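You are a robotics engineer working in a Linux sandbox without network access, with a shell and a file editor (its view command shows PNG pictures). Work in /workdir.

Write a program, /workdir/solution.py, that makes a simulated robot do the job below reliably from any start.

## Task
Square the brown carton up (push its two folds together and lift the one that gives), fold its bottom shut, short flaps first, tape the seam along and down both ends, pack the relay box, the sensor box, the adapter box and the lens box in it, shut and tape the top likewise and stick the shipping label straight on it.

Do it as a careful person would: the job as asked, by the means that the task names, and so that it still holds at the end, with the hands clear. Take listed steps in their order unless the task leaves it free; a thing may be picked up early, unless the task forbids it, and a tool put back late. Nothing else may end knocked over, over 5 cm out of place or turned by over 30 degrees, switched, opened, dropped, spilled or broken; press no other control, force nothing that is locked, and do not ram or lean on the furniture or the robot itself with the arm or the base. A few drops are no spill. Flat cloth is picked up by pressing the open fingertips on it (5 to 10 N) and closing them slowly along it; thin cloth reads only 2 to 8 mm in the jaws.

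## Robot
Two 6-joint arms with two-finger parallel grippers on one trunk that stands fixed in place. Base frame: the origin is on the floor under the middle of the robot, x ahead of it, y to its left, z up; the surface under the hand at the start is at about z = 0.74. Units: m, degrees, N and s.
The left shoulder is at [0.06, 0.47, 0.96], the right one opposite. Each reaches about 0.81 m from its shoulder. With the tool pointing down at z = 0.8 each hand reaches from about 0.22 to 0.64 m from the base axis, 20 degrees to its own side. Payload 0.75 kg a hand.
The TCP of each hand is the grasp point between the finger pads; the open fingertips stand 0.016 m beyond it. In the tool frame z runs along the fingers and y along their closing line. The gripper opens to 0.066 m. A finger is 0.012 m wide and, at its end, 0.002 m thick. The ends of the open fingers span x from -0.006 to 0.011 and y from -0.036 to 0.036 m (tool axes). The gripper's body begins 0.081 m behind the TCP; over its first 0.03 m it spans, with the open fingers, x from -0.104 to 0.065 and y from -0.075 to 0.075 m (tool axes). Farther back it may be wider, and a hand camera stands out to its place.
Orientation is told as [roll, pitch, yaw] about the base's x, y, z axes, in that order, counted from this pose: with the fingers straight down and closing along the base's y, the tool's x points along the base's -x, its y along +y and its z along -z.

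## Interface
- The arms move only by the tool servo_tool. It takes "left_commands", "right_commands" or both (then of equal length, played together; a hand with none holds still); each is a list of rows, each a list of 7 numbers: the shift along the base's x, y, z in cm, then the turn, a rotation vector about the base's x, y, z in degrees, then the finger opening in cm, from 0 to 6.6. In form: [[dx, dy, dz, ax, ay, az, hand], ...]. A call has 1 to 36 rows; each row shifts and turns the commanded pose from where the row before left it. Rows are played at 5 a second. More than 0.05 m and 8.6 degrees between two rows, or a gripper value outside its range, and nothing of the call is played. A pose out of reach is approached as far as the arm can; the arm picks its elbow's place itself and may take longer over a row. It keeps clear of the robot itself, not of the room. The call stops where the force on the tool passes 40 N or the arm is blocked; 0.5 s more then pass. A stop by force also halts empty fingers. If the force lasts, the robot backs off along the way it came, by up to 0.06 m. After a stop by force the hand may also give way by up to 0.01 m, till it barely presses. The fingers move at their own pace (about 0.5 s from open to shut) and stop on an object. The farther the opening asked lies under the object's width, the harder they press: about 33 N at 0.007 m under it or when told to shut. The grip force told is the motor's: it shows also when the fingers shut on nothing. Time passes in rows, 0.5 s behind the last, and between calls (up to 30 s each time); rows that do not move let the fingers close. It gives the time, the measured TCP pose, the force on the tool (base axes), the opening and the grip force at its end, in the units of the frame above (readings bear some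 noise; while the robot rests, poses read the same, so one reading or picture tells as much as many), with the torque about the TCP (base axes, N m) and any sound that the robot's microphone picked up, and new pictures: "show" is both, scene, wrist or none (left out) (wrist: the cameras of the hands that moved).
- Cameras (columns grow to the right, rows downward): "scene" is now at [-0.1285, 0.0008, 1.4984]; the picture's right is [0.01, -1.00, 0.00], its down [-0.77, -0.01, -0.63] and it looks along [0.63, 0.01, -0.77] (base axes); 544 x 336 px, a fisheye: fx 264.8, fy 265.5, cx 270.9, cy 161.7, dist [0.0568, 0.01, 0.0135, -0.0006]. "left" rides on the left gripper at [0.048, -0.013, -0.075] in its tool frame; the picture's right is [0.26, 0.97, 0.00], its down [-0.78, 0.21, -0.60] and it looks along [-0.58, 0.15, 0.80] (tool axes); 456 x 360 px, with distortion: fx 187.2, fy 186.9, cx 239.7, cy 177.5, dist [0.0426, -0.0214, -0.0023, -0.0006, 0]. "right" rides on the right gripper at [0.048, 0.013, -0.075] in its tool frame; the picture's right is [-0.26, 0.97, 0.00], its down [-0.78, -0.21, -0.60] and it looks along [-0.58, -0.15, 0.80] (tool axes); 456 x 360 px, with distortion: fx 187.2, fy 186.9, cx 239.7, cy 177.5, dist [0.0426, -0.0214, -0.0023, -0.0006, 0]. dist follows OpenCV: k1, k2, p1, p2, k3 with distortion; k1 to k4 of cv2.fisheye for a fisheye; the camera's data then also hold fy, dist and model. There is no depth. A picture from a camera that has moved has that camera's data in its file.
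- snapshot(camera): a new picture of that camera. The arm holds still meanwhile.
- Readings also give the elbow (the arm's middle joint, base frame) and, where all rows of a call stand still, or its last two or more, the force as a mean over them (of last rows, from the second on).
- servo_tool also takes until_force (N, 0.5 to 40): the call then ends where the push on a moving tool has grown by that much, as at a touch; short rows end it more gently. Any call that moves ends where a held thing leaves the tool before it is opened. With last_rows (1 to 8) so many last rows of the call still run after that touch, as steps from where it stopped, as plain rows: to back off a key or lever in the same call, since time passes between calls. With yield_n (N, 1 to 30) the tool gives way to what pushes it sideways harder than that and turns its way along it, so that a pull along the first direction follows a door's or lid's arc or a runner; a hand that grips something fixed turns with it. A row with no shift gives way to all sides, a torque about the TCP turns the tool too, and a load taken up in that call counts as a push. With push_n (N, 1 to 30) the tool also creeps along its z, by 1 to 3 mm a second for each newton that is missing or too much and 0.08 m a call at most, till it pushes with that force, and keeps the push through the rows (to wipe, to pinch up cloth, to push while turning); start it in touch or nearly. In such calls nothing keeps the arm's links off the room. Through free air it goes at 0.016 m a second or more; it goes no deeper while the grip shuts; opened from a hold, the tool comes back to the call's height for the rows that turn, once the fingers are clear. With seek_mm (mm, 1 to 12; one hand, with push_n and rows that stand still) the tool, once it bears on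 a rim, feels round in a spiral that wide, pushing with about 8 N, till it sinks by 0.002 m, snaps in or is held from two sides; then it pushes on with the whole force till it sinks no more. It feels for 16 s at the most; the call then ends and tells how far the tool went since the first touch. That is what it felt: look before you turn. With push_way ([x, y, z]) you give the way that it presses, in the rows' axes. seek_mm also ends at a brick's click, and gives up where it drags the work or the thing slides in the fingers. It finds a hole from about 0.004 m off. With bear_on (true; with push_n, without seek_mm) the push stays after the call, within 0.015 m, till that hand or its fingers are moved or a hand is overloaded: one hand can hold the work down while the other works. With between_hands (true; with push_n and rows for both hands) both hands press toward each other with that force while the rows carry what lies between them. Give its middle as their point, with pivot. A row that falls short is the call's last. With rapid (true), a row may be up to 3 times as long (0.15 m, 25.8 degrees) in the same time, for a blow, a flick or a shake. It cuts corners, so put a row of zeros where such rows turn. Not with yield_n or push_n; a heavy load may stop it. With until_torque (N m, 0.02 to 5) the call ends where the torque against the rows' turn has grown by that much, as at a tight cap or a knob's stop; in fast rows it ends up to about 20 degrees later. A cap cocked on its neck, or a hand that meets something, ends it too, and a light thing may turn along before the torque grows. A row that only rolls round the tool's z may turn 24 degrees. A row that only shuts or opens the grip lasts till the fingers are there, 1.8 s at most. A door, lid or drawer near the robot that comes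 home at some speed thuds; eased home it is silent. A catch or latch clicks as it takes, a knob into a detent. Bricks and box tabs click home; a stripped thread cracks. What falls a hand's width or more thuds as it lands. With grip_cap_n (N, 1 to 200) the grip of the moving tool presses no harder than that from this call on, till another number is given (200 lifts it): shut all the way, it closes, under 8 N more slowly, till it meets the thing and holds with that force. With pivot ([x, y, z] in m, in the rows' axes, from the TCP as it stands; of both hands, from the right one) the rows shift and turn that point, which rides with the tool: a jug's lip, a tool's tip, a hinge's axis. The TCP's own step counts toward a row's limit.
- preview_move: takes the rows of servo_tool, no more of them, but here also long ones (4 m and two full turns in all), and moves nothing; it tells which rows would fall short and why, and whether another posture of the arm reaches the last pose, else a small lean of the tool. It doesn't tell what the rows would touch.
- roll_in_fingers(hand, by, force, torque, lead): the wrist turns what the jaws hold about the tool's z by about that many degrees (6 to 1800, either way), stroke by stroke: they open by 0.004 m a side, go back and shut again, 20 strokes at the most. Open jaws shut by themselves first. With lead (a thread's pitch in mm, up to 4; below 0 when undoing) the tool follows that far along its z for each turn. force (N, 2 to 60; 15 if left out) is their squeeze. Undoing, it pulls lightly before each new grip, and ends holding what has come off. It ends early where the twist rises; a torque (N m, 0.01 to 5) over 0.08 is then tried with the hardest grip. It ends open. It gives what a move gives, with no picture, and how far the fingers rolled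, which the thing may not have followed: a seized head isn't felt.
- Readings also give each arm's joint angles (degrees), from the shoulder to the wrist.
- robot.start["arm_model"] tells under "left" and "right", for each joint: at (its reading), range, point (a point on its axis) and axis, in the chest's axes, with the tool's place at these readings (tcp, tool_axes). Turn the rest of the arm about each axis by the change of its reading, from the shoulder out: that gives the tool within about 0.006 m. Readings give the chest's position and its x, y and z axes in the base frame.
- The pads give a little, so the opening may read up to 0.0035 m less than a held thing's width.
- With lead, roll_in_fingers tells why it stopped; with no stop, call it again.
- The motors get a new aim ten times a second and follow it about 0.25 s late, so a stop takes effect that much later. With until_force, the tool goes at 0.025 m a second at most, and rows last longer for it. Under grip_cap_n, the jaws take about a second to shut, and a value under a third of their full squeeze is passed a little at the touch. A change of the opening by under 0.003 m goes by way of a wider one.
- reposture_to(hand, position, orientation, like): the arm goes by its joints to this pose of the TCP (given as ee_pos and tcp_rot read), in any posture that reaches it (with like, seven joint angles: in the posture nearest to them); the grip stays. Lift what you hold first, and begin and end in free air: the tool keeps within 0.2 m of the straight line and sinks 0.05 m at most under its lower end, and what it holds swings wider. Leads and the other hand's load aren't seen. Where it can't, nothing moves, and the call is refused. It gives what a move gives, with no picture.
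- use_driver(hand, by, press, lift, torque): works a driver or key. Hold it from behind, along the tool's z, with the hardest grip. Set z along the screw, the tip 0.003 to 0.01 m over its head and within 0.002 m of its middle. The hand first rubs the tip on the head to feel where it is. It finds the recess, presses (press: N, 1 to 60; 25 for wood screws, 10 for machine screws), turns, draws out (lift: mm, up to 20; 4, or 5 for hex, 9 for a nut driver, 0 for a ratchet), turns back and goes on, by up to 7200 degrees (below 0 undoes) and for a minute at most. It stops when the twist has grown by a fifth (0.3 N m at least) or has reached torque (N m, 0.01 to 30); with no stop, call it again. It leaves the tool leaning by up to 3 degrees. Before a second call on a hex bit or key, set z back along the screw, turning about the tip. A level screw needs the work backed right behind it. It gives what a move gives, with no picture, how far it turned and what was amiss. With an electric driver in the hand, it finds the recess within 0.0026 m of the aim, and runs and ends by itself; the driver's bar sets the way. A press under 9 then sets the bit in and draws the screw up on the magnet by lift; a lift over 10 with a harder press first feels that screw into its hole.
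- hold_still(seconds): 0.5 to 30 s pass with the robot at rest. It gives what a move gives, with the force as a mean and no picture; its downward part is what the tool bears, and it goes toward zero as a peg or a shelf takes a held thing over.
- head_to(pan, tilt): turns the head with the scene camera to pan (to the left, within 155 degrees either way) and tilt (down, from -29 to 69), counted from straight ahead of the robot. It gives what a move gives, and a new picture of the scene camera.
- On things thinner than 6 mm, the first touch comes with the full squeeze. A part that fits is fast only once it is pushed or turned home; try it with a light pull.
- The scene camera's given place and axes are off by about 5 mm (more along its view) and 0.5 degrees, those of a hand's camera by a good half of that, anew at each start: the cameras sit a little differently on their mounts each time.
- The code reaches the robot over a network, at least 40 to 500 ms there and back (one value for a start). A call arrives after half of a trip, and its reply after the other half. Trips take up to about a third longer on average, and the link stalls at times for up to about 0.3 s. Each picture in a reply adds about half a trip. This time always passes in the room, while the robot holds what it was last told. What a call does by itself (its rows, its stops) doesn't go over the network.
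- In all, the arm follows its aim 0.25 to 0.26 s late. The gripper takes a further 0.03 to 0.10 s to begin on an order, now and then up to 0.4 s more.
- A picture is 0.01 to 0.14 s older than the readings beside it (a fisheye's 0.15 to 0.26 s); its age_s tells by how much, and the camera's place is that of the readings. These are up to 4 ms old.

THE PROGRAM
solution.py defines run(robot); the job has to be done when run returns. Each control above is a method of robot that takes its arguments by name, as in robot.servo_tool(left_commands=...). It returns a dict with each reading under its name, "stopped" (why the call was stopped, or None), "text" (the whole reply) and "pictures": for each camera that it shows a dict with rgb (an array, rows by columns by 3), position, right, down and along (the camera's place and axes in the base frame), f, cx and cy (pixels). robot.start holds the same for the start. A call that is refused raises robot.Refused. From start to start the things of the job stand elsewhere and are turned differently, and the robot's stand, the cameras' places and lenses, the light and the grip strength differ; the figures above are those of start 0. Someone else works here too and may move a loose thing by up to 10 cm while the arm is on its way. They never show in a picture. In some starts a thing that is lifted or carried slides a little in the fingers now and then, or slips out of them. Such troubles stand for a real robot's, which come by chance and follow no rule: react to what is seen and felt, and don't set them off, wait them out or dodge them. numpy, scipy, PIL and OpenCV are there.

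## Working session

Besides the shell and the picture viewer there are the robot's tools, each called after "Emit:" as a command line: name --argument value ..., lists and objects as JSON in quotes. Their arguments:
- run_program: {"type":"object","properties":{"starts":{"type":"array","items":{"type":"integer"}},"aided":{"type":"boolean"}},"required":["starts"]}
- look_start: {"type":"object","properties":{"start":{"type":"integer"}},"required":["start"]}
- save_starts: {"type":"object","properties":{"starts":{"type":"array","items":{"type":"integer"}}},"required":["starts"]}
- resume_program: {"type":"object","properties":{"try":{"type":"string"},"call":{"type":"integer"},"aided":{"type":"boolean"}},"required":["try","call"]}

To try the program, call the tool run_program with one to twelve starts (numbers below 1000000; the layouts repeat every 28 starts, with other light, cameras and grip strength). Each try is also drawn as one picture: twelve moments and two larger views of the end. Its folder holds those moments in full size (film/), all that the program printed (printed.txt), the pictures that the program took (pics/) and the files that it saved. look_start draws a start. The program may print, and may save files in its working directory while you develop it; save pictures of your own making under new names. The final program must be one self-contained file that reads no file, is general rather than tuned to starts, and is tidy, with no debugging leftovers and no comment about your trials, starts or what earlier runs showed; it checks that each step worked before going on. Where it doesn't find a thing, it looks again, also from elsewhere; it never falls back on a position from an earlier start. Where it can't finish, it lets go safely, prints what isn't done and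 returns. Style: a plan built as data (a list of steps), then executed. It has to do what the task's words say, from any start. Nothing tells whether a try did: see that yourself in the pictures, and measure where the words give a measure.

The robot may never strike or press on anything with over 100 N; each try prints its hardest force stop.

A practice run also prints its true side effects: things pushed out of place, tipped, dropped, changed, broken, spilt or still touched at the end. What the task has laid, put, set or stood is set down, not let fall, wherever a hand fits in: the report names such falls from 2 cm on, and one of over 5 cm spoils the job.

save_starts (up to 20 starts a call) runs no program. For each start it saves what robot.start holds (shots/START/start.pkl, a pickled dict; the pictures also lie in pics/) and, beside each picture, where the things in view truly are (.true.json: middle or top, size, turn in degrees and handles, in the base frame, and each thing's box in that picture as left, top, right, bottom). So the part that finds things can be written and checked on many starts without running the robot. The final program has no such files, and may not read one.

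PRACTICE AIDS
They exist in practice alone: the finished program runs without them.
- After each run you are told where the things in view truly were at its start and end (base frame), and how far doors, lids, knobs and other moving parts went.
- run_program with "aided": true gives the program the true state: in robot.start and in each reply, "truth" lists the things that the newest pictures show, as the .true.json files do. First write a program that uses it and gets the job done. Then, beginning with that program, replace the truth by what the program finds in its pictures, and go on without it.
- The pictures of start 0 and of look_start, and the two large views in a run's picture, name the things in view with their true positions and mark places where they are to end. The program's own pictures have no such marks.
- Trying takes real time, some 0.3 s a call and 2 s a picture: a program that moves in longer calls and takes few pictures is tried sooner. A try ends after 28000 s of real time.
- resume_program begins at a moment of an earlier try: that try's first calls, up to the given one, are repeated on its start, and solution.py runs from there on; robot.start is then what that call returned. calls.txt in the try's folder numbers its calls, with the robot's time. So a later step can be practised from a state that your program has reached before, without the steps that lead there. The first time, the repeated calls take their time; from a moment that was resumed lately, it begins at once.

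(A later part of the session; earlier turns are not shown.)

```bash
cd /workdir && cat src/c_vision.py src/d_things.py src/e_survey.py
```

```text
# ---------------------------------------------------------------- pictures

# Hue, its half width, and the least saturation and brightness, once the table reads white.
COLOURS = {"card": (35, 14, 0.2, 0.1), "roll": (33, 14, 0.36, 0.1), "tape": (33, 14, 0.58, 0.1),
           "yellow": (49, 10, 0.3, 0.12), "green": (130, 35, 0.2, 0.1), "red": (2, 14, 0.3, 0.12),
           "blue": (228, 25, 0.25, 0.1)}


def ramp(values, middle, half_width):
    return np.clip(0.5 + (values - middle) / (2 * half_width), 0, 1).astype(np.float32)


def sample(image, pixels):
    if not pixels.size:
        return np.zeros(pixels.shape[:-1] + image.shape[2:])
    flat = np.clip(pixels, -1e3, 1e4).astype(np.float32).reshape(-1, pixels.shape[-2], 2)
    parts = [cv2.remap(image, flat[k:k + 30000], None, cv2.INTER_LINEAR) for k in range(0, len(flat), 30000)]
    return np.concatenate(parts).reshape(pixels.shape[:-1] + image.shape[2:])


class View:
    """A picture with its camera. T is the camera's pose: right, down, along, place."""

    def __init__(self, picture):
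        self.rgb = np.asarray(picture["rgb"], np.float32)
        self.fisheye = picture["model"] == "fisheye"
        self.dist = np.array(picture["dist"], float)
        self.focal, self.centre = np.array([picture["f"], picture["fy"]]), np.array([picture["cx"], picture["cy"]])
        self.T = pose(picture["position"], axes(picture["along"], x=np.array(picture["right"])))
        self.hue = self.saturation = self.value = None
        self.maps = {}

    def project(self, points, T=None):
        x, y, z = np.moveaxis(at(inv(self.T if T is None else T), points), -1, 0)
        d = self.dist
        if self.fisheye:
            r = np.hypot(x, y) + 1e-12
            t = np.arctan2(r, z)
            k = t * (1 + d[0] * t ** 2 + d[1] * t ** 4 + d[2] * t ** 6 + d[3] * t ** 8) / r
            u, v = x * k, y * k
        else:
            z = np.maximum(z, np.hypot(x, y) / 2 + 1e-9)
            x, y = x / z, y / z
            r2 = x * x + y * y
            k = 1 + d[0] * np.minimum(r2, 2.5) + d[1] * np.minimum(r2, 2.5) ** 2 + d[4] * np.minimum(r2, 2.5) ** 3
            u = x * k + 2 * d[2] * x * y + d[3] * (r2 + 2 * x * x)
            v = y * k + 2 * d[3] * x * y + d[2] * (r2 + 2 * y * y)
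        return np.stack([u, v], -1) * self.focal + self.centre

    def table_colour(self):
        """The colour of the bare table in this picture, and so the camera's white."""
        spots = np.stack(np.meshgrid(np.arange(0.28, 0.7, 0.005), np.arange(-0.42, 0.25, 0.005), TABLE), -1)
        colours = sample(self.rgb, self.project(spots.reshape(-1, 3)))
        top = colours.max(1)
        grey = colours[(colours.min(1) > 0.72 * top) & (top > 90)]
        expect(len(grey) > 50, "the table is not in view")
        unclipped = grey[grey.max(1) < 250]
        tint = np.median(unit(unclipped if len(unclipped) > 50 else grey), 0)
        return tint / tint.max() * np.percentile(grey.max(1), 75)

    def balance(self, white):
        even = (self.rgb / white).astype(np.float32)
        self.hue, self.saturation, self.value = cv2.split(cv2.cvtColor(even, cv2.COLOR_RGB2HSV))

    def map(self, colour):
        """How much each pixel has this colour, from 0 to 1."""
        if colour not in self.maps:
            grey = 1 - ramp(self.saturation, 0.2, 0.06)
            if colour == "light":
                share = grey * (0.6 + 0.4 * ramp(self.value, 0.36, 0.08)) * ramp(self.value, 0.14, 0.04)
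            elif colour == "white":
                share = grey * ramp(self.value, 0.75, 0.1)
            elif colour == "bright":
                share = np.maximum(ramp(self.value, 0.36, 0.08), ramp(self.saturation * self.value, 0.08, 0.03))
            elif colour == "dark":
                share = 1 - ramp(self.value, 0.6, 0.1)
                share *= 1 - ramp(self.saturation * self.value, 0.1, 0.03)
            else:
                hue, width, saturation, value = COLOURS[colour]
                share = ((1 - ramp(np.abs(wrap(self.hue - hue)), width, 4))
                         * ramp(self.saturation, saturation, 0.06) * ramp(self.value, value, 0.04))
            self.maps[colour] = cv2.GaussianBlur(share, (0, 0), 0.6)
        return self.maps[colour]

    def share(self, colour, points):
        """The part of these points at which the picture shows the colour."""
        return float(sample(self.map(colour), self.project(np.reshape(points, (-1, 3)))).mean())


class Rim:
    """Points on the outline that a shape, a list of prisms, shows to a camera.

    The outline is that against a background of the colour named behind. With none named,
    it is the outline of each coloured part against whatever else.
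    """

    def __init__(self, shape, T, view, spacing=3.0, behind="light"):
        eye = at(inv(T), view.T[:3, 3])
        self.view, self.behind = view, behind
        points, ways, colours = [], [], []
        for body in shape:
            for a, b in body.edges if body.colour else ():
                pixel = np.linalg.norm(a - eye) / view.focal[0]
                count = int(np.linalg.norm(b - a) / pixel / spacing + 0.7)
                points += [a + (b - a) * (k + 0.5) / count for k in range(count)]
                ways += [b - a] * count
                colours += [body.colour] * count
        points, ways, colours = np.array(points), unit(ways), np.array(colours)
        across = unit(np.cross(ways, points - eye)) * np.linalg.norm(points - eye, axis=1)[:, None] / view.focal[0]

        def covered(*offsets):
            depths = np.array([[body.depth(eye, points + o * across) for body in shape] for o in offsets]).min(0)
            alike = np.array([(colours == body.colour) | bool(behind) for body in shape])
            return np.any((depths < 0.97) | (alike & np.isfinite(depths)), 0)

        left, right = covered(-2, -0.05), covered(2, 0.05)
        keep = left != right
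        self.points, self.colours = points[keep], colours[keep]
        self.ways = (ways * np.where(right, -1, 1)[:, None])[keep]

    def pixels(self, T, camera=None):
        """Where the points are in the picture, and the way out of the shape there."""
        spots = self.view.project(self.points @ np.swapaxes(T[..., :3, :3], -1, -2) + T[..., None, :3, 3], camera)
        ahead = (self.points + 0.001 * self.ways) @ np.swapaxes(T[..., :3, :3], -1, -2) + T[..., None, :3, 3]
        along = self.view.project(ahead, camera) - spots + 1e-9
        return spots, unit(along[..., ::-1] * [1, -1])

    def own_colour(self, pixels):
        """How much the picture has each point's colour at its pixels; the points run along the last axis but one."""
        shares = [sample(self.view.map(colour), pixels) * (self.colours == colour) for colour in set(self.colours)]
        return sum(shares, np.zeros(pixels.shape[:-1]))

    def background(self, pixels):
        return sample(self.view.map(self.behind), pixels) if self.behind else 1 - self.own_colour(pixels)

    def shown(self, T):
        """Which points have no black thing, such as an arm, on or beside them."""
        spots, out = self.pixels(T)
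        return sample(self.view.map("bright"), spots + np.array([-2, 2])[:, None, None] * out).min(0) > 0.5

    def score(self, poses, gap):
        """For each pose, the part of the outline that has the shape inside it and the background outside."""
        spots, out = self.pixels(poses)
        inner, outer = spots - gap * out, spots + gap * out
        inside, outside = self.own_colour(inner), self.background(outer)
        return np.mean(inside * outside - 0.3 * self.own_colour(outer), -1)

    def edges(self, T, reach, camera=None):
        """Finds the edge of the shape within reach pixels of each point: which points, where, and its normal."""
        spots, out = self.pixels(T, camera)
        offsets = np.arange(-reach - 2, reach + 2.1, 0.5)
        line = spots + offsets[:, None, None] * out
        inside, outside = self.own_colour(line), self.background(line)
        rgb = sample(self.view.rgb, line)
        slope = np.linalg.norm(rgb[5:-3] - rgb[3:-5], axis=-1)
        fitting = np.maximum(inside[:-8], inside[2:-6]) * np.maximum(outside[8:], outside[6:-2])
        offsets = offsets[4:-4, None]
        best, each = np.argmax(fitting * slope / (1 + (offsets / reach) ** 2), 0), np.arange(len(spots))
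        weights = np.maximum(slope - 0.5 * slope[best, each], 0) * (np.abs(offsets - offsets[best, 0]) < 1.3) + 1e-9
        found = fitting[best, each] > 0.35
        place = spots + out * (np.sum(weights * offsets, 0) / weights.sum(0))[:, None]
        return found, place[found], out[found]

    def misses(self, edges, T, camera=None):
        found, place, out = edges
        return np.sum((place - self.view.project(at(T, self.points[found]), camera)) * out, 1)


def improve(misses, x, spread, scale):
    """Robust Gauss-Newton steps on misses in pixels; spread is how far each unknown is expected to lie from 0."""
    spread, free = np.array(spread, float), np.flatnonzero(spread)
    now = misses(x)
    J = np.column_stack([(misses(x + 0.01 * spread * (np.arange(len(x)) == k)) - now) / 0.01 for k in free])
    step, scaled = np.zeros(len(free)), x[free] / spread[free]
    for _ in range(5):
        weights = 0.5 / (1 + ((now + J @ step) / scale) ** 2) / max(1.0, scale) ** 2
        step = -np.linalg.solve(J.T @ (J * weights[:, None]) + np.eye(len(free)), J.T @ (weights * now) + scaled)
    x = x.copy()
    x[free] += step * spread[free]
    return x


def nudge(x):
    """The pose given by a shift and a rotation vector; two more numbers, if given, skew y along x and along z."""
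    T = pose(x[:3], from_rotvec(x[3:6]))
    if len(x) > 6:
        T[:3, 0] += T[:3, 1] * np.radians(x[6])
        T[:3, 2] += T[:3, 1] * np.radians(x[7])
    return T


def on_table(shift=0.02, turn=10.0, skew=0.0, lean=0.0):
    """The freedom of a thing that rests on the table, as a spread for fit."""
    return [shift, shift, 0, 0, 0, turn, skew, lean]


class Fit:
    """The pose T near a guess at which a shape's outline lies on the edges in the pictures.

    Its quality is the part of the outline, as far as nothing dark hides it, that does so.
    """

    def __init__(self, views, shape, guess, spread, reach=4, behind="light", pivot=np.zeros(3)):
        def moved(x):
            return guess @ pose(pivot) @ nudge(x) @ pose(-pivot)

        x, spread = np.zeros(9), [*spread, 0.3]
        for reach in [reach * 0.6 ** k for k in range(8) if reach * 0.6 ** k > 3] + [3, 2.5, 2]:
            self.rims = [Rim(shape, moved(x), view, 2.0, behind) for view in views]
            self.edges = [rim.edges(moved(x), reach) for rim in self.rims]
            x = improve(lambda v: self.misses(moved(v)) - v[8], x, spread, max(0.5, reach / 3))
        self.T, self.skew, self.lean = moved(x[:6]), x[6], x[7]
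        self.count = int(np.sum(np.abs(self.misses(moved(x)) - x[8]) < 0.9))
        shown = sum(np.sum(found | rim.shown(moved(x))) for rim, (found, _, _) in zip(self.rims, self.edges))
        self.quality = self.count / max(shown, 0.4 * sum(len(rim.points) for rim in self.rims), 1)
        self.x, self.full = x, moved(x)  #D

    def misses(self, T):
        return np.concatenate([rim.misses(edges, T) for rim, edges in zip(self.rims, self.edges)])


def search(view, shape, centre, shift, turn, behind="light"):
    """The few poses on a grid about a level pose at which a shape suits the picture best."""
    pixel = np.linalg.norm(centre[:3, 3] - view.T[:3, 3]) / view.focal[0]
    size = max(np.linalg.norm(body.corners[:, :2], axis=1).max() for body in shape)
    step = max(2 * pixel, min(shift / 12, size / 6))
    steps = np.arange(-round(shift / step), round(shift / step) + 1) * step
    shifts = np.stack(np.meshgrid(steps, steps, 0.0), -1).reshape(-1, 3)
    count, found = round(np.radians(turn) * size / step), []
    for angle in np.arange(-count, count + 1) * np.degrees(step / size):
        T = centre @ pose(R=rot(Z, angle))
        poses = np.repeat(T[None], len(shifts), 0)
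        poses[:, :3, 3] += shifts
        scores = Rim(shape, T, view, size / pixel / 6, behind).score(poses, 0.7 * step / pixel)
        found += [(scores[k], poses[k]) for k in np.argsort(-scores)[:2]]
    return [T for _, T in sorted(found, key=lambda entry: -entry[0])[:4]], 1.5 * step / pixel + 1


def locate(view, shape, centre, shift, turn, spread=on_table(), behind="light"):
    """Searches for a shape and fits it."""
    guesses, reach = search(view, shape, centre, shift, turn, behind)
    return max((Fit([view], shape, T, spread, reach, behind) for T in guesses), key=lambda fit: fit.quality)


# ---------------------------------------------------------------- the things

CARD = 0.0035
LENGTH, WIDTH = 0.21, 0.15
WALL, FLAP = 0.101, 0.0755
HALF_LENGTH, HALF_WIDTH = LENGTH / 2 + CARD, WIDTH / 2 + CARD
HALF_FLAT = (LENGTH + WIDTH) / 2
LABEL, FEEDER = 0.114, 0.075

# Length, width, height and colour.
BOXES = {"relay": (0.1, 0.056, 0.03, "green"), "sensor": (0.095, 0.05, 0.032, "yellow"),
         "adapter": (0.075, 0.054, 0.034, "blue"), "lens": (0.06, 0.048, 0.045, "red")}


def flat_carton(opening=2.0, frame=np.eye(4)):
    """The carton folded flat, or opened by some degrees, with y from its right fold to its left one."""
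    slant, left, parts = rot(X, -opening), np.array([0, HALF_FLAT, CARD]), []
    panels = ((pose(left), LENGTH, -CARD), (pose(left - LENGTH * Y, slant), WIDTH, -CARD),
              (pose(left, slant), WIDTH, CARD), (pose(left - WIDTH * slant[:, 1]), LENGTH, CARD))
    for T, size, thick in panels:
        half = WALL / 2 - CARD * (size == WIDTH)
        parts += [block(both(half), (-size, 0), (0, thick), frame @ T, "card"),
                  block(both(half + FLAP), (CARD - size, -CARD), (0, thick), frame @ T, "card")]
    return parts


def carton_shape(T, lower, upper):
    """The squared carton with its middle at T, its tube along T's z and its seams along T's y.

    The flaps at its lower and upper end are given as (long, short): 0 is straight out, 90 is shut.
    """
    parts = []
    for turn in (0, 90, 180, 270):
        short = turn in (90, 270)
        out, along = (LENGTH / 2, WIDTH / 2) if short else (WIDTH / 2, LENGTH / 2)
        half = WALL / 2 - CARD * short
        face = T @ pose(R=rot(Z, turn)) @ pose([out + CARD / 2, 0, 0])
        parts.append(block(both(CARD / 2), both(along + CARD / 2), both(half), face, "card"))
        for end, angles in ((pose(R=rot(X, 180)), lower), (pose(), upper)):
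            hinge = face @ end @ pose([0, 0, half], rot(Y, -angles[short]))
            parts.append(block(both(CARD / 2), both(along - CARD), (0, FLAP), hinge, "card"))
    return parts


# The carton in its stages, each about the point of the table under its middle, with y along the seams.
STRAIGHT, SHUT = (0, 0), (90, 90)
ON_SIDE = pose([0, 0, HALF_WIDTH], rot(Y, 90))
ON_FLAPS = pose([0, 0, WALL / 2 + FLAP])
UPRIGHT = pose([0, 0, WALL / 2 + CARD / 2])


def box_shape(name):
    length, width, height, colour = BOXES[name]
    return [block(both(length / 2), both(width / 2), (0, height), colour=colour)]


def gun_shape():
    """The tape gun about the middle of its roller, with x from the handle to the nose and y toward the roll."""
    return [block((-0.2925, -0.165), (0.0225, 0.0435), both(0.015), colour="red"),
            disc((-0.1055, 0.06), 0.0535, (-0.027, 0.0245), colour="roll"),
            disc((-0.1055, 0.06), 0.0365, (0.025, 0.026), colour="red"),
            Prism([(-0.06, 0.012), (0.0, -0.012), (0.012, 0.0), (-0.008, 0.028), (-0.05, 0.05)], -0.029, 0.027)]


def label_shape():
    """The label, with x from the end that overhangs its feeder to the other."""
    return [block(both(LABEL / 2), both(0.038), (-0.0003, 0), colour="white")]


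class Thing:
    """Something on the table: its shape, its pose T when last seen, and how it is looked for."""

    def __init__(self, name, shape, T, quality, turn, behind="light", bulk=()):
        self.name, self.shape, self.T, self.bulk = name, shape, T, list(bulk)
        self.quality, self.turn, self.behind, self.spread = quality, turn, behind, on_table()

    def distance(self, points):
        points = at(inv(self.T), points)
        return np.min([body.distance(points) for body in self.shape + self.bulk], 0)


class Carton(Thing):
    """The carton, whose shape changes from step to step. Its pose is level and on the table."""

    def __init__(self):
        super().__init__("carton", flat_carton(), level(0.4, -0.05, 0), 0.55, 45)
        self.opening, self.stance, self.lower, self.upper = 2, None, None, None

    def become(self, stance, lower, upper):
        self.stance, self.lower, self.upper = stance, lower, upper
        self.shape, self.quality = carton_shape(stance, lower, upper), 0.62
        self.turn = 90 if upper == SHUT else 45
        self.spread = on_table(lean=5) if stance is ON_SIDE else on_table(skew=2)

    def flaps(self, long, short):
        self.become(self.stance, self.lower, (long, short))

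    @property
    def hinges(self):
        """The frame in the middle of the upper end, level with the long flaps' hinges."""
        return self.T @ self.stance @ pose([0, 0, WALL / 2])

    @property
    def top(self):
        """The same on the surface of the shut flaps."""
        return self.hinges @ pose([0, 0, CARD / 2])


# ---------------------------------------------------------------- finding things

# Places for a hand's camera, from the middle of the flat carton, and its roll there.
VIEWPOINTS = {
    "left": [(-0.15, -0.05, 0.28, -120), (-0.15, 0.2, 0.2, -30), (0.05, 0.25, 0.2, 0), (0.05, 0.25, 0.2, -150),
             (0.15, 0.15, 0.2, -120), (-0.2, -0.05, 0.2, -60), (-0.2, 0.1, 0.24, 90)],
    "right": [(-0.2, 0.0, 0.2, -60), (-0.2, 0.1, 0.2, 30), (0.15, -0.2, 0.2, 120), (0.0, -0.25, 0.2, 180),
              (-0.05, -0.25, 0.2, 30), (-0.1, 0.1, 0.24, 150), (0.05, -0.25, 0.2, 0)]}


def eye_pose(hand, eye, target, roll):
    """The pose in which a hand's camera is at the eye and sees the target beside the fingers."""
    R = axes(np.subtract(target, eye), x=-X) @ rot(Z, roll) @ rot(Y, 25)
    return pose(eye - R @ (np.array([0.048, -0.013 * SIDE[hand], -0.075]) - TIP), R)


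def adjust(rig, shots, carton):
    """Finds the joints' offsets and the cameras' mounts that explain all pictures of the flat carton.

    Takes them over, and gives the part of the outline that they explain for the worst camera.
    """
    cameras = (*HANDS, "scene")
    joints, hand_mount, head_mount = [0.8, 0.4, 0.4, 2.0, 1.3, 3.5], [0.003] * 3 + [0.3] * 3, [0.006] * 3 + [0.6] * 3
    spread = np.r_[joints * 2, hand_mount * 2, head_mount, on_table(0.05, 10)[:6], [0.3] * 3]
    x = np.zeros(len(spread))

    def camera_pose(camera, q, view, x):
        k = cameras.index(camera)
        moved = np.eye(4) if q is None else rig.arms[camera].fk(q + x[6 * k:6 * k + 6]) @ inv(rig.arms[camera].fk(q))
        return moved @ view.T @ nudge(x[12 + 6 * k:18 + 6 * k])

    def misses(x):
        return [rim.misses(found, carton @ nudge(x[30:36]), camera_pose(*shot, x)) - x[36 + cameras.index(shot[0])]
                for shot, rim, found in zip(shots, rims, edges)]

    rims = [Rim(flat_carton(), carton, view, 3.0 if q is None else 6.0) for _, q, view in shots]
    for reach in (32, 24, 16, 10, 6, 3, 2.5, 2):
        edges = [rim.edges(carton @ nudge(x[30:36]), reach, camera_pose(*shot, x)) for shot, rim in zip(shots, rims)]
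        x = improve(lambda v: np.concatenate(misses(v)), x, spread, max(0.5, reach / 4))
    for k, camera in enumerate(cameras):
        rig.mounts[camera] = rig.mounts[camera] @ nudge(x[12 + 6 * k:18 + 6 * k])
    for k, arm in enumerate(rig.arms.values()):
        arm.offset = arm.offset + x[6 * k:6 * k + 6]
        arm.read(rig.readings)
        arm.aim = arm.aim + x[6 * k:6 * k + 6]
        arm.goal = arm.fk(arm.aim)
    good = {camera: np.mean(np.abs(np.concatenate([m for shot, m in zip(shots, misses(x)) if shot[0] == camera])) < 1.2)
            for camera in cameras}
    note("adjust", x[:12].round(2), (x[12:30] * np.tile([1e3] * 3 + [1] * 3, 3)).round(1), x[36:].round(2), {k: round(v, 2) for k, v in good.items()}, show(carton @ nudge(x[30:36])))  #D
    adjust.last = (shots, rims, edges, misses(x), [camera_pose(*s, x) for s in shots], carton @ nudge(x[30:36]), x)  #D
    return min(good.values())


class Job(Rig):
    """The robot with what it knows of the things of the job."""

    def __init__(self, robot):
        super().__init__(robot)
        feeder = block((-0.033, 0.085), both(0.06), (-FEEDER, 0))
        self.carton = Carton()
        self.gun = Thing("tape gun", gun_shape(), level(0.6, -0.33, 0, TABLE + 0.029), 0.5, 40)
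        self.label = Thing("label", label_shape(), level(0.64, -0.1, 0, TABLE + FEEDER), 0.6, 45, None, [feeder])
        self.boxes = {name: Thing(name + " box", box_shape(name), level(0.5, 0.1, 0), 0.42, 90) for name in BOXES}
        self.things.append(Thing("robot's deck", [block((-0.3, 0.205), both(0.6), (0, 0.835))], np.eye(4), 0, 0))
        self.gun_place = self.gun_grip = self.middle = None
        self.spots = []

    def free_hands(self):
        return [hand for hand in HANDS if self.arms[hand].holds is None]

    def outlooks(self, thing, cameras):
        """Pictures in which a thing may show: as the robot stands, with the hands aside, and from above it."""
        yield [self.look(camera) for camera in cameras]
        note("look again for", thing.name)  #D
        for hand in self.free_hands():
            if self.arms[hand].goal[2, 3] < 0.95:
                self.lift(0.05, hand)
            self.park(hand)
        yield [self.look("scene")]
        for hand in sorted(self.free_hands(), key=lambda hand: -SIDE[hand] * thing.T[1, 3])[:1]:
            target = thing.T[:3, 3]
            self.travel(hand, eye_pose(hand, target + [-0.14, 0.1 * SIDE[hand], 0.34], target, 0), grip=OPEN)
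            yield [self.look(hand)]

    def find(self, thing, *cameras):
        """Looks where a thing is now, and gives its pose."""
        wide = 0.13 if thing in self.things else 0.22
        for views in self.outlooks(thing, cameras or ["scene"]):
            guesses = [locate(view, thing.shape, thing.T, shift, turn, thing.spread, thing.behind).T
                       for view in views for shift, turn in ((0.015, 6), (wide, thing.turn))]
            fits = [Fit(views, thing.shape, T, thing.spread, 6 if len(views) > 1 else 3, thing.behind) for T in guesses]
            best = max(fits, key=lambda fit: fit.count * fit.quality)
            seen(thing, best)  #D
            if best.quality >= thing.quality:
                thing.T = best.T
                if thing is self.carton and abs(wrap(yaw_of(best.T) - 50)) > 90 and thing.upper == SHUT:
                    thing.T = best.T @ pose(R=rot(Z, 180))
                self.things += [thing] * (thing not in self.things)
                return thing.T
        raise Trouble(f"the {thing.name} is not to be seen as it should be")

    def approach(self, thing, hover, *cameras):
        """Has hover take the hands near a thing, till a new look finds it where it was before they came."""
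        for _ in range(4):
            before = thing.T
            hover(before)
            if near(before, self.find(thing, *cameras), 0.015, 10):
                return thing.T
            note("MOVED", thing.name)  #D
        raise Trouble(f"the {thing.name} does not stay in one place")


def calibrate(job):
    """Learns how the joints and the cameras truly sit, from pictures of the flat carton."""
    job.take(job.robot.head_to(pan=0, tilt=50))
    job.park(*HANDS)
    carton = job.find(job.carton)
    shots = [("scene", None, job.look("scene"))]
    for hand in HANDS:
        for *eye, roll in VIEWPOINTS[hand]:
            T = eye_pose(hand, carton[:3, 3] + eye, carton[:3, 3], roll)
            if job.arms[hand].posture(T)[1] < 0.01:
                job.travel(hand, T, grip=OPEN)
                view = job.look(hand)
                shots.append((hand, job.arms[hand].q, view))
        job.park(hand)
    expect(near(carton, job.find(job.carton), 0.004, 1.5), "the carton was moved meanwhile")
    expect(adjust(job, shots, carton) > 0.6, "the cameras do not agree with each other")


def find_all(job):
    for thing in (job.carton, job.gun, job.label, *job.boxes.values()):
        job.find(thing)
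```

```bash
cd /workdir && cat src/f_carton.py
```

```text
# ---------------------------------------------------------------- squaring and turning the carton

def fingertips(T, hand, y, z, lean):
    """The pose in which a hand, leaning outward, has the inner edge of its fingertips at a point beside T."""
    out = Y * SIDE[hand]
    return T @ pose([0, y, z], axes(-Z * cos(lean) - out * sin(lean), x=out)) @ pose([0.0085, 0, 0])


def hover_over_flat(job, T, y):
    for hand in HANDS:
        job.travel(hand, fingertips(T, hand, y * SIDE[hand], 0.08, 20), grip=0.028)


def squaring_cost(job, places):
    """How ill each place suits the flat carton: it should be near, with room for itself and the fingers at its folds."""
    points = [(x, y * HALF_FLAT, 0.005) for x in np.linspace(-0.125, 0.125, 13) for y in (-1, 1)]
    points += [(x, y, 0.005) for y in np.linspace(-HALF_FLAT, HALF_FLAT, 13) for x in (-0.126, 0.126)]
    for hand, lean in (("left", 14), ("right", 32)):
        T = fingertips(np.eye(4), hand, SIDE[hand] * (HALF_FLAT + 0.006), 0.017 * sin(lean), lean)
        points += list(at(T, finger_corners(0.028)))
    spots = np.array([at(T, points) for T in places])
    gaps = np.min([thing.distance(spots) for thing in job.things if thing is not job.carton], 0).min(1)
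    x, y, yaw = np.array([(*T[:2, 3], yaw_of(T)) for T in places]).T
    return 10 * np.maximum(0, 0.008 - gaps) + 0.7 * abs(x - 0.385) + 0.5 * abs(y + 0.05) + 0.002 * abs(yaw)


def slide_flat(job):
    """Slides the flat carton under the fingertips of both hands to where there is room at its folds."""
    def touch(T, up, force=0, **more):
        return leg(left=fingertips(T, "left", 0.1, 0.014 + up, 20), right=fingertips(T, "right", -0.1, 0.016 + up, 20),
                   left_push=-force * Z, right_push=-force * Z, **more)

    places = [level(*place) for place in itertools.product(np.arange(0.345, 0.42, 0.01), np.arange(-0.16, 0, 0.004),
                                                           range(-12, 13, 4))]
    costs = squaring_cost(job, places)
    goal = aim = places[np.argmin(costs)]
    for _ in range(3):
        if squaring_cost(job, [job.carton.T])[0] < costs.min() + 0.025:
            return
        start = job.approach(job.carton, lambda T: hover_over_flat(job, T, 0.1))
        job.go(touch(start, 0.012), touch(start, 0, 3, rows=3),
               *[touch(between(start, aim, s), 0, 3, step=0.01) for s in (0.25, 0.5, 0.75, 1)],
               touch(aim, 0, rows=2), touch(aim, 0.06))
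        short = goal[:3, 3] - job.find(job.carton)[:3, 3]
        aim = shifted(goal, np.clip(short, -0.004, 0.004))
    expect(near(job.carton.T, goal, 0.02, 8), "the flat carton does not slide")


def at_folds(T, angle, leans, force=0, gap=0.0, up=0.0, slid=0.0, radius=WIDTH, step=0.008, rows=1):
    """A leg that takes the fingertips to the two folds of the carton, opened by an angle and slid to the right.

    While the carton is flat they rest on the table, so the lean of a hand sets the height at which it meets its fold.
    As the left wall rises, the left hand climbs it, to keep its body off the wall's top.
    """
    left, right = (0.017 * sin(lean) - 0.001 + up for lean in leans)
    climb = np.interp(angle, [35, 60, 85], [0, 0.004, 0.03])
    if angle > 2:
        right = CARD + radius * sin(angle) + up
    if leans[1] < 25:
        right = max(right, 0.0095)
    down = 2 * Z * (force > 0)
    return leg(step, rows,
               left=fingertips(T, "left", HALF_FLAT + gap - slid - climb * cos(angle) / sin(angle), left + climb, leans[0]),
               right=fingertips(T, "right", HALF_FLAT - LENGTH - slid - radius * cos(angle) - gap, right, leans[1]),
               left_push=-force * T[:3, 1] - down * (angle < 25),
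               right_push=force * T[:3, 1] - down * (angle <= 2 and leans[1] >= 25))


def has_opened(job, T, angle, closer):
    """Whether the carton has opened where its right fold was lifted as for this angle and the hands came so much closer.

    It may instead have slipped down, or have tipped up as a whole; then its folds are as far apart as before.
    """
    view, counts = job.look("scene"), []
    for opening, lifted in ((2, 0), (2, 1), (angle / 2, 1), (angle, 1)):
        tilt = lifted * (angle - opening) * WIDTH / (LENGTH + WIDTH)
        frame = pose(HALF_FLAT * Y, rot(X, -tilt)) @ pose(-HALF_FLAT * Y)
        counts.append(locate(view, flat_carton(opening, frame), T, 0.012, 3).count)
    note("opening", counts, round(closer, 4), truth("c left wall", "now"))  #D
    return max(counts[2:]) > max(counts[0], counts[1] * (closer < 0.0065))


def span(job, T):
    """How far the inner edges of the two hands' fingertips are apart."""
    left, right = (at(inv(T) @ arm.now, [-0.0085, 0, 0])[1] for arm in job.arms.values())
    return left - right


def open_flat(job, lean, force):
    """Pushes the two folds together and lifts the right one. Gives the carton's pose if it gave, else lowers it again."""
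    slide_flat(job)
    T, leans = job.approach(job.carton, lambda T: hover_over_flat(job, T, HALF_FLAT)), (12, lean)
    try:
        job.go(at_folds(T, 2, leans, gap=0.006, up=0.03, step=0.03), at_folds(T, 2, leans, gap=0.006, step=0.01),
               at_folds(T, 2, leans, gap=0.003, rows=2), at_folds(T, 2, leans, force, rows=4))
        grips(job, T)  #D
        flat = span(job, T)
        job.go(at_folds(T, 6, leans, force, step=0.004), at_folds(T, 11, leans, force, radius=0.149, step=0.004),
               at_folds(T, 22, (12, min(lean, 24)), force - 2, radius=0.149))
        grips(job, T)  #D
        if has_opened(job, T, 22, flat - span(job, T)):
            return T
        job.go(at_folds(T, 3, leans, force / 2))
    except Trouble as trouble:
        print(f"The folds could not be pushed together: {trouble}.")
    job.go(at_folds(T, 2, leans, gap=0.005, up=0.002, rows=2), at_folds(T, 2, leans, gap=0.005, up=0.07, step=0.03))
    job.find(job.carton)
    return None


# The swing of the walls: their angle, the hands' leans, their force, the share of the slide, the right hand's radius.
SWING = [(31, (14, 20), 8, 0, 0.148), (40, (18, 20), 5, 0.1, 0.148), (50, (24, 18), 3, 0.4, 0.148),
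         (60, (30, 15), 2, 0.7, 0.149), (70, (37, 12), 2, 1, 0.149), (80, (44, 10), 2, 1, 0.148),
         (86, (46, 10), 2, 1, 0.144), (93, (48, 10), 1, 1, 0.141)]


def take_up_again(job):
    """Puts the fingertips back to the folds of a carton that has fallen back half open. Gives its pose."""
    carton, opening = job.carton, job.carton.opening

    def hover(T):
        for hand in HANDS:
            job.travel(hand, at_folds(T, opening, (14, 20), gap=0.012, up=0.06)[hand], grip=0.028)

    T = job.approach(carton, hover)
    job.insist(at_folds(T, opening, (14, 20), gap=0.008, step=0.015), at_folds(T, opening, (14, 20), 7, rows=4))
    return T


def find_opening(job):
    """Looks how far the walls have stayed up."""
    job.park(*HANDS)
    carton, view = job.carton, job.look("scene")
    fits = {opening: locate(view, flat_carton(opening), carton.T, 0.1, 15) for opening in (2, 12, 20, 28, 36, 46, 58)}
    carton.opening = max(fits, key=lambda opening: fits[opening].count * fits[opening].quality)
    carton.T, carton.shape = fits[carton.opening].T, flat_carton(carton.opening)
    note("opening found", carton.opening, show(carton.T), flaps_now())  #D


def square_up(job):
    """Opens the flat carton and swings its walls past upright, so that they stay square."""
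    carton = job.carton
    if carton.opening > 2:
        find_opening(job)
    if carton.opening > 2:
        T = take_up_again(job)
    else:
        ways = ((31, 13.5), (30, 12.5), (33, 13), (28, 14), (15, 14), (34, 12), (18, 12), (31, 15))
        T = next((T for T in (open_flat(job, *way) for way in ways) if T is not None), None)
        expect(T is not None, "the fold does not give")
        job.middle = T[1, 3]
    slide = np.clip(0.08 + T[1, 3] - job.middle, 0, 0.11)

    def fold(angle, radius):
        return fingertips(T, "right", HALF_FLAT - LENGTH - slide - radius * cos(angle), CARD + radius * sin(angle), 10)

    swing, carton.opening = [entry for entry in SWING if entry[0] > carton.opening], 90
    for angle, leans, force, share, radius in swing:
        job.insist(at_folds(T, angle, leans, force, slid=share * slide, radius=radius))
        grips(job, T)  #D
    left = job.left.goal
    job.go(leg(left=shifted(left, T[:3, :3] @ [0, 0.06, 0.05])), leg(left=shifted(left, T[:3, :3] @ [0, 0.13, 0.17])))
    job.look("scene"); note("  93:", flaps_now())  #D
    for angles in ((100, 110), (120, 130, 134)):
        job.insist(*[leg(0.008, right=fold(angle, 0.142)) for angle in angles])
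    job.wait(10)
    job.go(*[leg(0.015, right=fold(angle, 0.146)) for angle in (130, 120, 110, 100, 90)], leg(right=fold(90, 0.2)))
    shape = carton_shape(ON_SIDE, STRAIGHT, STRAIGHT)
    fit = locate(job.look("scene"), shape, T @ pose([0, HALF_FLAT - LENGTH / 2 - slide, 0]), 0.03, 8, on_table(lean=5))
    seen(carton, fit); note("  lean", round(fit.lean, 1))  #D
    expect(fit.quality > 0.6 and abs(fit.lean) < 14, "the carton does not stay square")
    carton.T = fit.T
    carton.become(ON_SIDE, STRAIGHT, STRAIGHT)


def turn_over(job, angle, goal, hold, closing, tilts, lifts):
    """Squeezes the carton between both hands at its short walls, turns it away from the robot and sets it down.

    The hands hold at a point of its tube's axis, their fingers closing along the given line.
    They tilt against the turn, so that the wrists can follow.
    """
    carton = job.carton
    corners = np.vstack([body.corners for body in carton_shape(np.eye(4), carton.lower, carton.upper)])

    def hands(start, s, lift, gap):
        T = between(start, goal, s) @ pose(R=rot(Y, angle * s) @ carton.stance[:3, :3])
        T[2, 3] += TABLE + lift - at(T, corners)[:, 2].min()
        tilt, aims = np.interp(s, [0, 1], tilts), {}
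        for hand, side in SIDE.items():
            R = axes(rot(closing, tilt * side) @ (-side * Y), y=closing * side)
            edge = 0.006 * R[:, 0] * np.sign(R[1, 0] * side) * min(1, abs(tilt) / 5)
            aims[hand] = T @ pose(hold + side * (HALF_LENGTH + max(gap, -0.001)) * Y + edge, R)
            aims[hand + "_push"] = -side * T[:3, 1] * (8 if gap < 0 else 0)
        return aims

    def hover(T):
        for hand, grip in (("left", 0.045), ("right", 0)):
            job.travel(hand, shifted(hands(T, 0, 0, 0.03)[hand], 0.08 * Z), grip=grip)

    T = job.approach(carton, hover)
    job.go(leg(**hands(T, 0, 0, 0.025)), leg(0.01, **hands(T, 0, 0, 0.003)), leg(rows=4, **hands(T, 0, 0, -1)))
    shares = np.linspace(0, 1, angle // 10 + 1)
    job.go(*[leg(0.015 if s == 0 else 0.03, **hands(T, s, np.interp(s, [0, 0.5, 1], lifts), -1)) for s in shares])
    job.go(leg(0.015, **hands(T, 1, 0.008, -1)), leg(0.005, **hands(T, 1, -0.001, -1)),
           leg(rows=3, **hands(T, 1, -0.001, 0.004)), leg(**hands(T, 1, 0.01, 0.035)), leg(**hands(T, 1, 0.12, 0.05)))
    carton.T = goal


def stand_bottom_up(job):
    turn_over(job, 90, level(0.36, -0.05, 10), -0.015 * Z, Z, (30, 0), (0.015, 0.015, 0.015))
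    job.carton.become(ON_FLAPS, STRAIGHT, STRAIGHT)
    job.find(job.carton)


def turn_upright(job):
    turn_over(job, 180, level(0.355, -0.02, 14), -0.028 * Z, X, (42, -42), (0.03, 0.08, 0.03))
    job.carton.become(UPRIGHT, SHUT, STRAIGHT)
    job.find(job.carton)


# ---------------------------------------------------------------- the flaps

def on_flap(hinge, angle, radius, off):
    """A point off the outside of a flap that has turned inward by an angle about a hinge, given from the middle."""
    out = unit(hinge * np.array([1, 1, 0]))
    return hinge + radius * (Z * cos(angle) - out * sin(angle)) + off * (out * cos(angle) + Z * sin(angle))


def reached(job, within, *hands):
    return all(near(job.arms[hand].now, job.arms[hand].goal, within, 8) for hand in hands)


def spread_long_flaps(job, start=0):
    """Bends both long flaps outward, from this angle at the most, so that they leave room for a hand."""
    def hands(angle, off, up=0.0):
        return {hand: job.carton.hinges @ pose(on_flap(-side * WIDTH / 2 * X, angle, 0.052, off) + [0, side * start / 1500, up],
                                               axes([0, -0.55 * side, -0.83], x=-side * Y))
                for hand, side in SIDE.items()}

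    def hover(_):
        for hand in HANDS:
            job.travel(hand, hands(start, -0.022, 0.09)[hand], grip=0)

    job.approach(job.carton, hover)
    job.go(leg(**hands(start, -0.022)), leg(0.008, **hands(start, -0.0055)),
           *[leg(**hands(angle, -0.0055)) for angle in np.arange(start - 9.4, -76, -9.4)])
    expect(reached(job, 0.025, *HANDS), "the long flaps do not bend outward")
    job.go(leg(**hands(-50, -0.0055)), leg(**hands(-25, -0.015)), leg(**hands(-20, -0.03)), leg(**hands(-20, -0.03, 0.08)))
    job.carton.flaps(-30, job.carton.upper[1])
    job.park(*HANDS)
    job.find(job.carton)


def fold_short_flaps(job, beyond):
    """Bends both short flaps in, well past level, and holds them so that they stay nearly shut."""
    def hands(angle, off=0.0055, up=0.0):
        lean = np.interp(angle, [0, 90, beyond], [25, 15, 3])
        return {hand: job.carton.hinges @ pose(on_flap(side * LENGTH / 2 * Y - CARD * Z, angle, 0.036, off) + up * Z,
                                               rot(X, -side * lean) @ DOWN) for hand, side in SIDE.items()}

    def hover(_):
        for hand in HANDS:
            job.travel(hand, hands(0, 0.035, 0.06)[hand], grip=0)

    job.approach(job.carton, hover)
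    job.go(leg(**hands(0, 0.03)), leg(0.01, **hands(0, 0.008)), *[leg(**hands(a)) for a in range(10, 91, 10)],
           *[leg(**hands(angle, 0.004)) for angle in np.linspace(90, beyond, 7)[1:]])
    expect(reached(job, 0.02, *HANDS), "the short flaps do not bend in")
    job.wait(6)
    job.go(*[leg(**hands(angle)) for angle in (beyond - 20, 105, 90)], leg(**hands(90, 0.11)))
    job.carton.flaps(job.carton.upper[0], 76)


def over_seam(carton, y, up):
    """The pose in which the left hand has one finger over each long flap."""
    turn = min(0, 8 - wrap(yaw_of(carton.T), 180))
    return carton.top @ pose([0, y, up], rot(Z, turn) @ rot(X, -42) @ rot(Z, -90) @ DOWN)


def steady(job, y):
    """The left hand holds the long flaps, and the carton, down."""
    carton = job.carton
    job.go(leg(left=over_seam(carton, y, 0.05), left_grip=OPEN), leg(left=over_seam(carton, y, 0.01)),
           leg(rows=3, left=over_seam(carton, y, 0.004), left_push=-8 * Z))
    job.left.carry(carton)


def fold_long_flaps(job):
    """Shuts the long flaps over the short ones; the left hand ends holding them down.

    The right hand keeps the short flaps down while the left pinches the far flap and rolls it in.
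    Then the right pushes the near flap shut, which takes the far one along.
    """
    carton = job.carton
    if job.left.holds is carton:
        job.find(carton)
        return
    if carton.upper[0] > 0:
        spread_long_flaps(job, 47)
    rest = carton.upper[0]

    def pinch(angle, y=0.087):
        return carton.hinges @ pose([WIDTH / 2, y, 0], rot(Y, -angle)) @ pose([CARD / 2, 0, 0.052], axes(-Y, x=Z))

    def holder(z, x=-0.008):
        return carton.hinges @ pose([x, 0, z], DOWN)

    def pusher(angle, off=None, up=0.0, tilt=None):
        tilt = np.interp(angle, [-30, 0, 50, 90], [6, 27, 35, 28]) if tilt is None else tilt
        point = on_flap(-WIDTH / 2 * X, angle, 0.06 - 0.013 * angle / 90, off or 0.008 - 0.003 * angle / 90)
        return carton.hinges @ pose(point + [0, 0.035, up], rot(Y, -tilt)) @ pose(0.031 * X, rot(X, 35) @ rot(Z, 90) @ DOWN)

    def hover(_):
        job.travel("left", shifted(pinch(rest, 0.17), 0.01 * Z), grip=0.05)
        job.travel("right", within_reach(job.right, holder(0.11)), grip=OPEN)

    job.approach(carton, hover)
    job.go(leg(left=pinch(rest, 0.15), right=holder(0.085)), leg(left=pinch(rest), right=holder(0.03)),
           leg(0.01, right=holder(-0.018)), leg(rows=4, left_grip=0))
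    expect(0.001 < job.left.gap < 0.008, "the far flap is not between the fingers")
    carton.flaps(25, carton.upper[1])
    job.insist(*[leg(rows=2 if a == rest else 1, left=pinch(a), left_push=-4 * Z) for a in np.linspace(rest, 54, 11)])
    job.insist(leg(rows=3, right=holder(-0.012, -0.01), right_grip=0.035), leg(0.02, right=holder(0.05, -0.018)),
               leg(right=within_reach(job.right, holder(0.095, -0.022))))
    job.go(leg(right=pusher(rest, 0.025, 0.05), right_grip=0.06, left=pinch(66), left_push=-4 * Z),
           leg(right=pusher(rest, 0.025)))
    job.insist(leg(0.01, right=pusher(rest)), *[leg(right=pusher(angle)) for angle in np.linspace(rest, 90, 12)[1:]])
    job.go(leg(rows=2, left_grip=0.012, left_push=0 * Z), leg(0.015, left=pinch(66, 0.14)),
           leg(right=pusher(90, tilt=0), right_push=-6 * Z))
    expect(reached(job, 0.018, "right"), "the long flaps do not shut")
    job.go(leg(left=shifted(job.left.goal, 0.04 * Z), left_grip=OPEN))
    steady(job, 0.085)
    carton.flaps(*SHUT)
    job.go(leg(right=shifted(job.right.goal, 0.08 * Z - 0.06 * Y)))
    job.park("right")
    job.find(carton)
    flaps_seen(job)  #D
```

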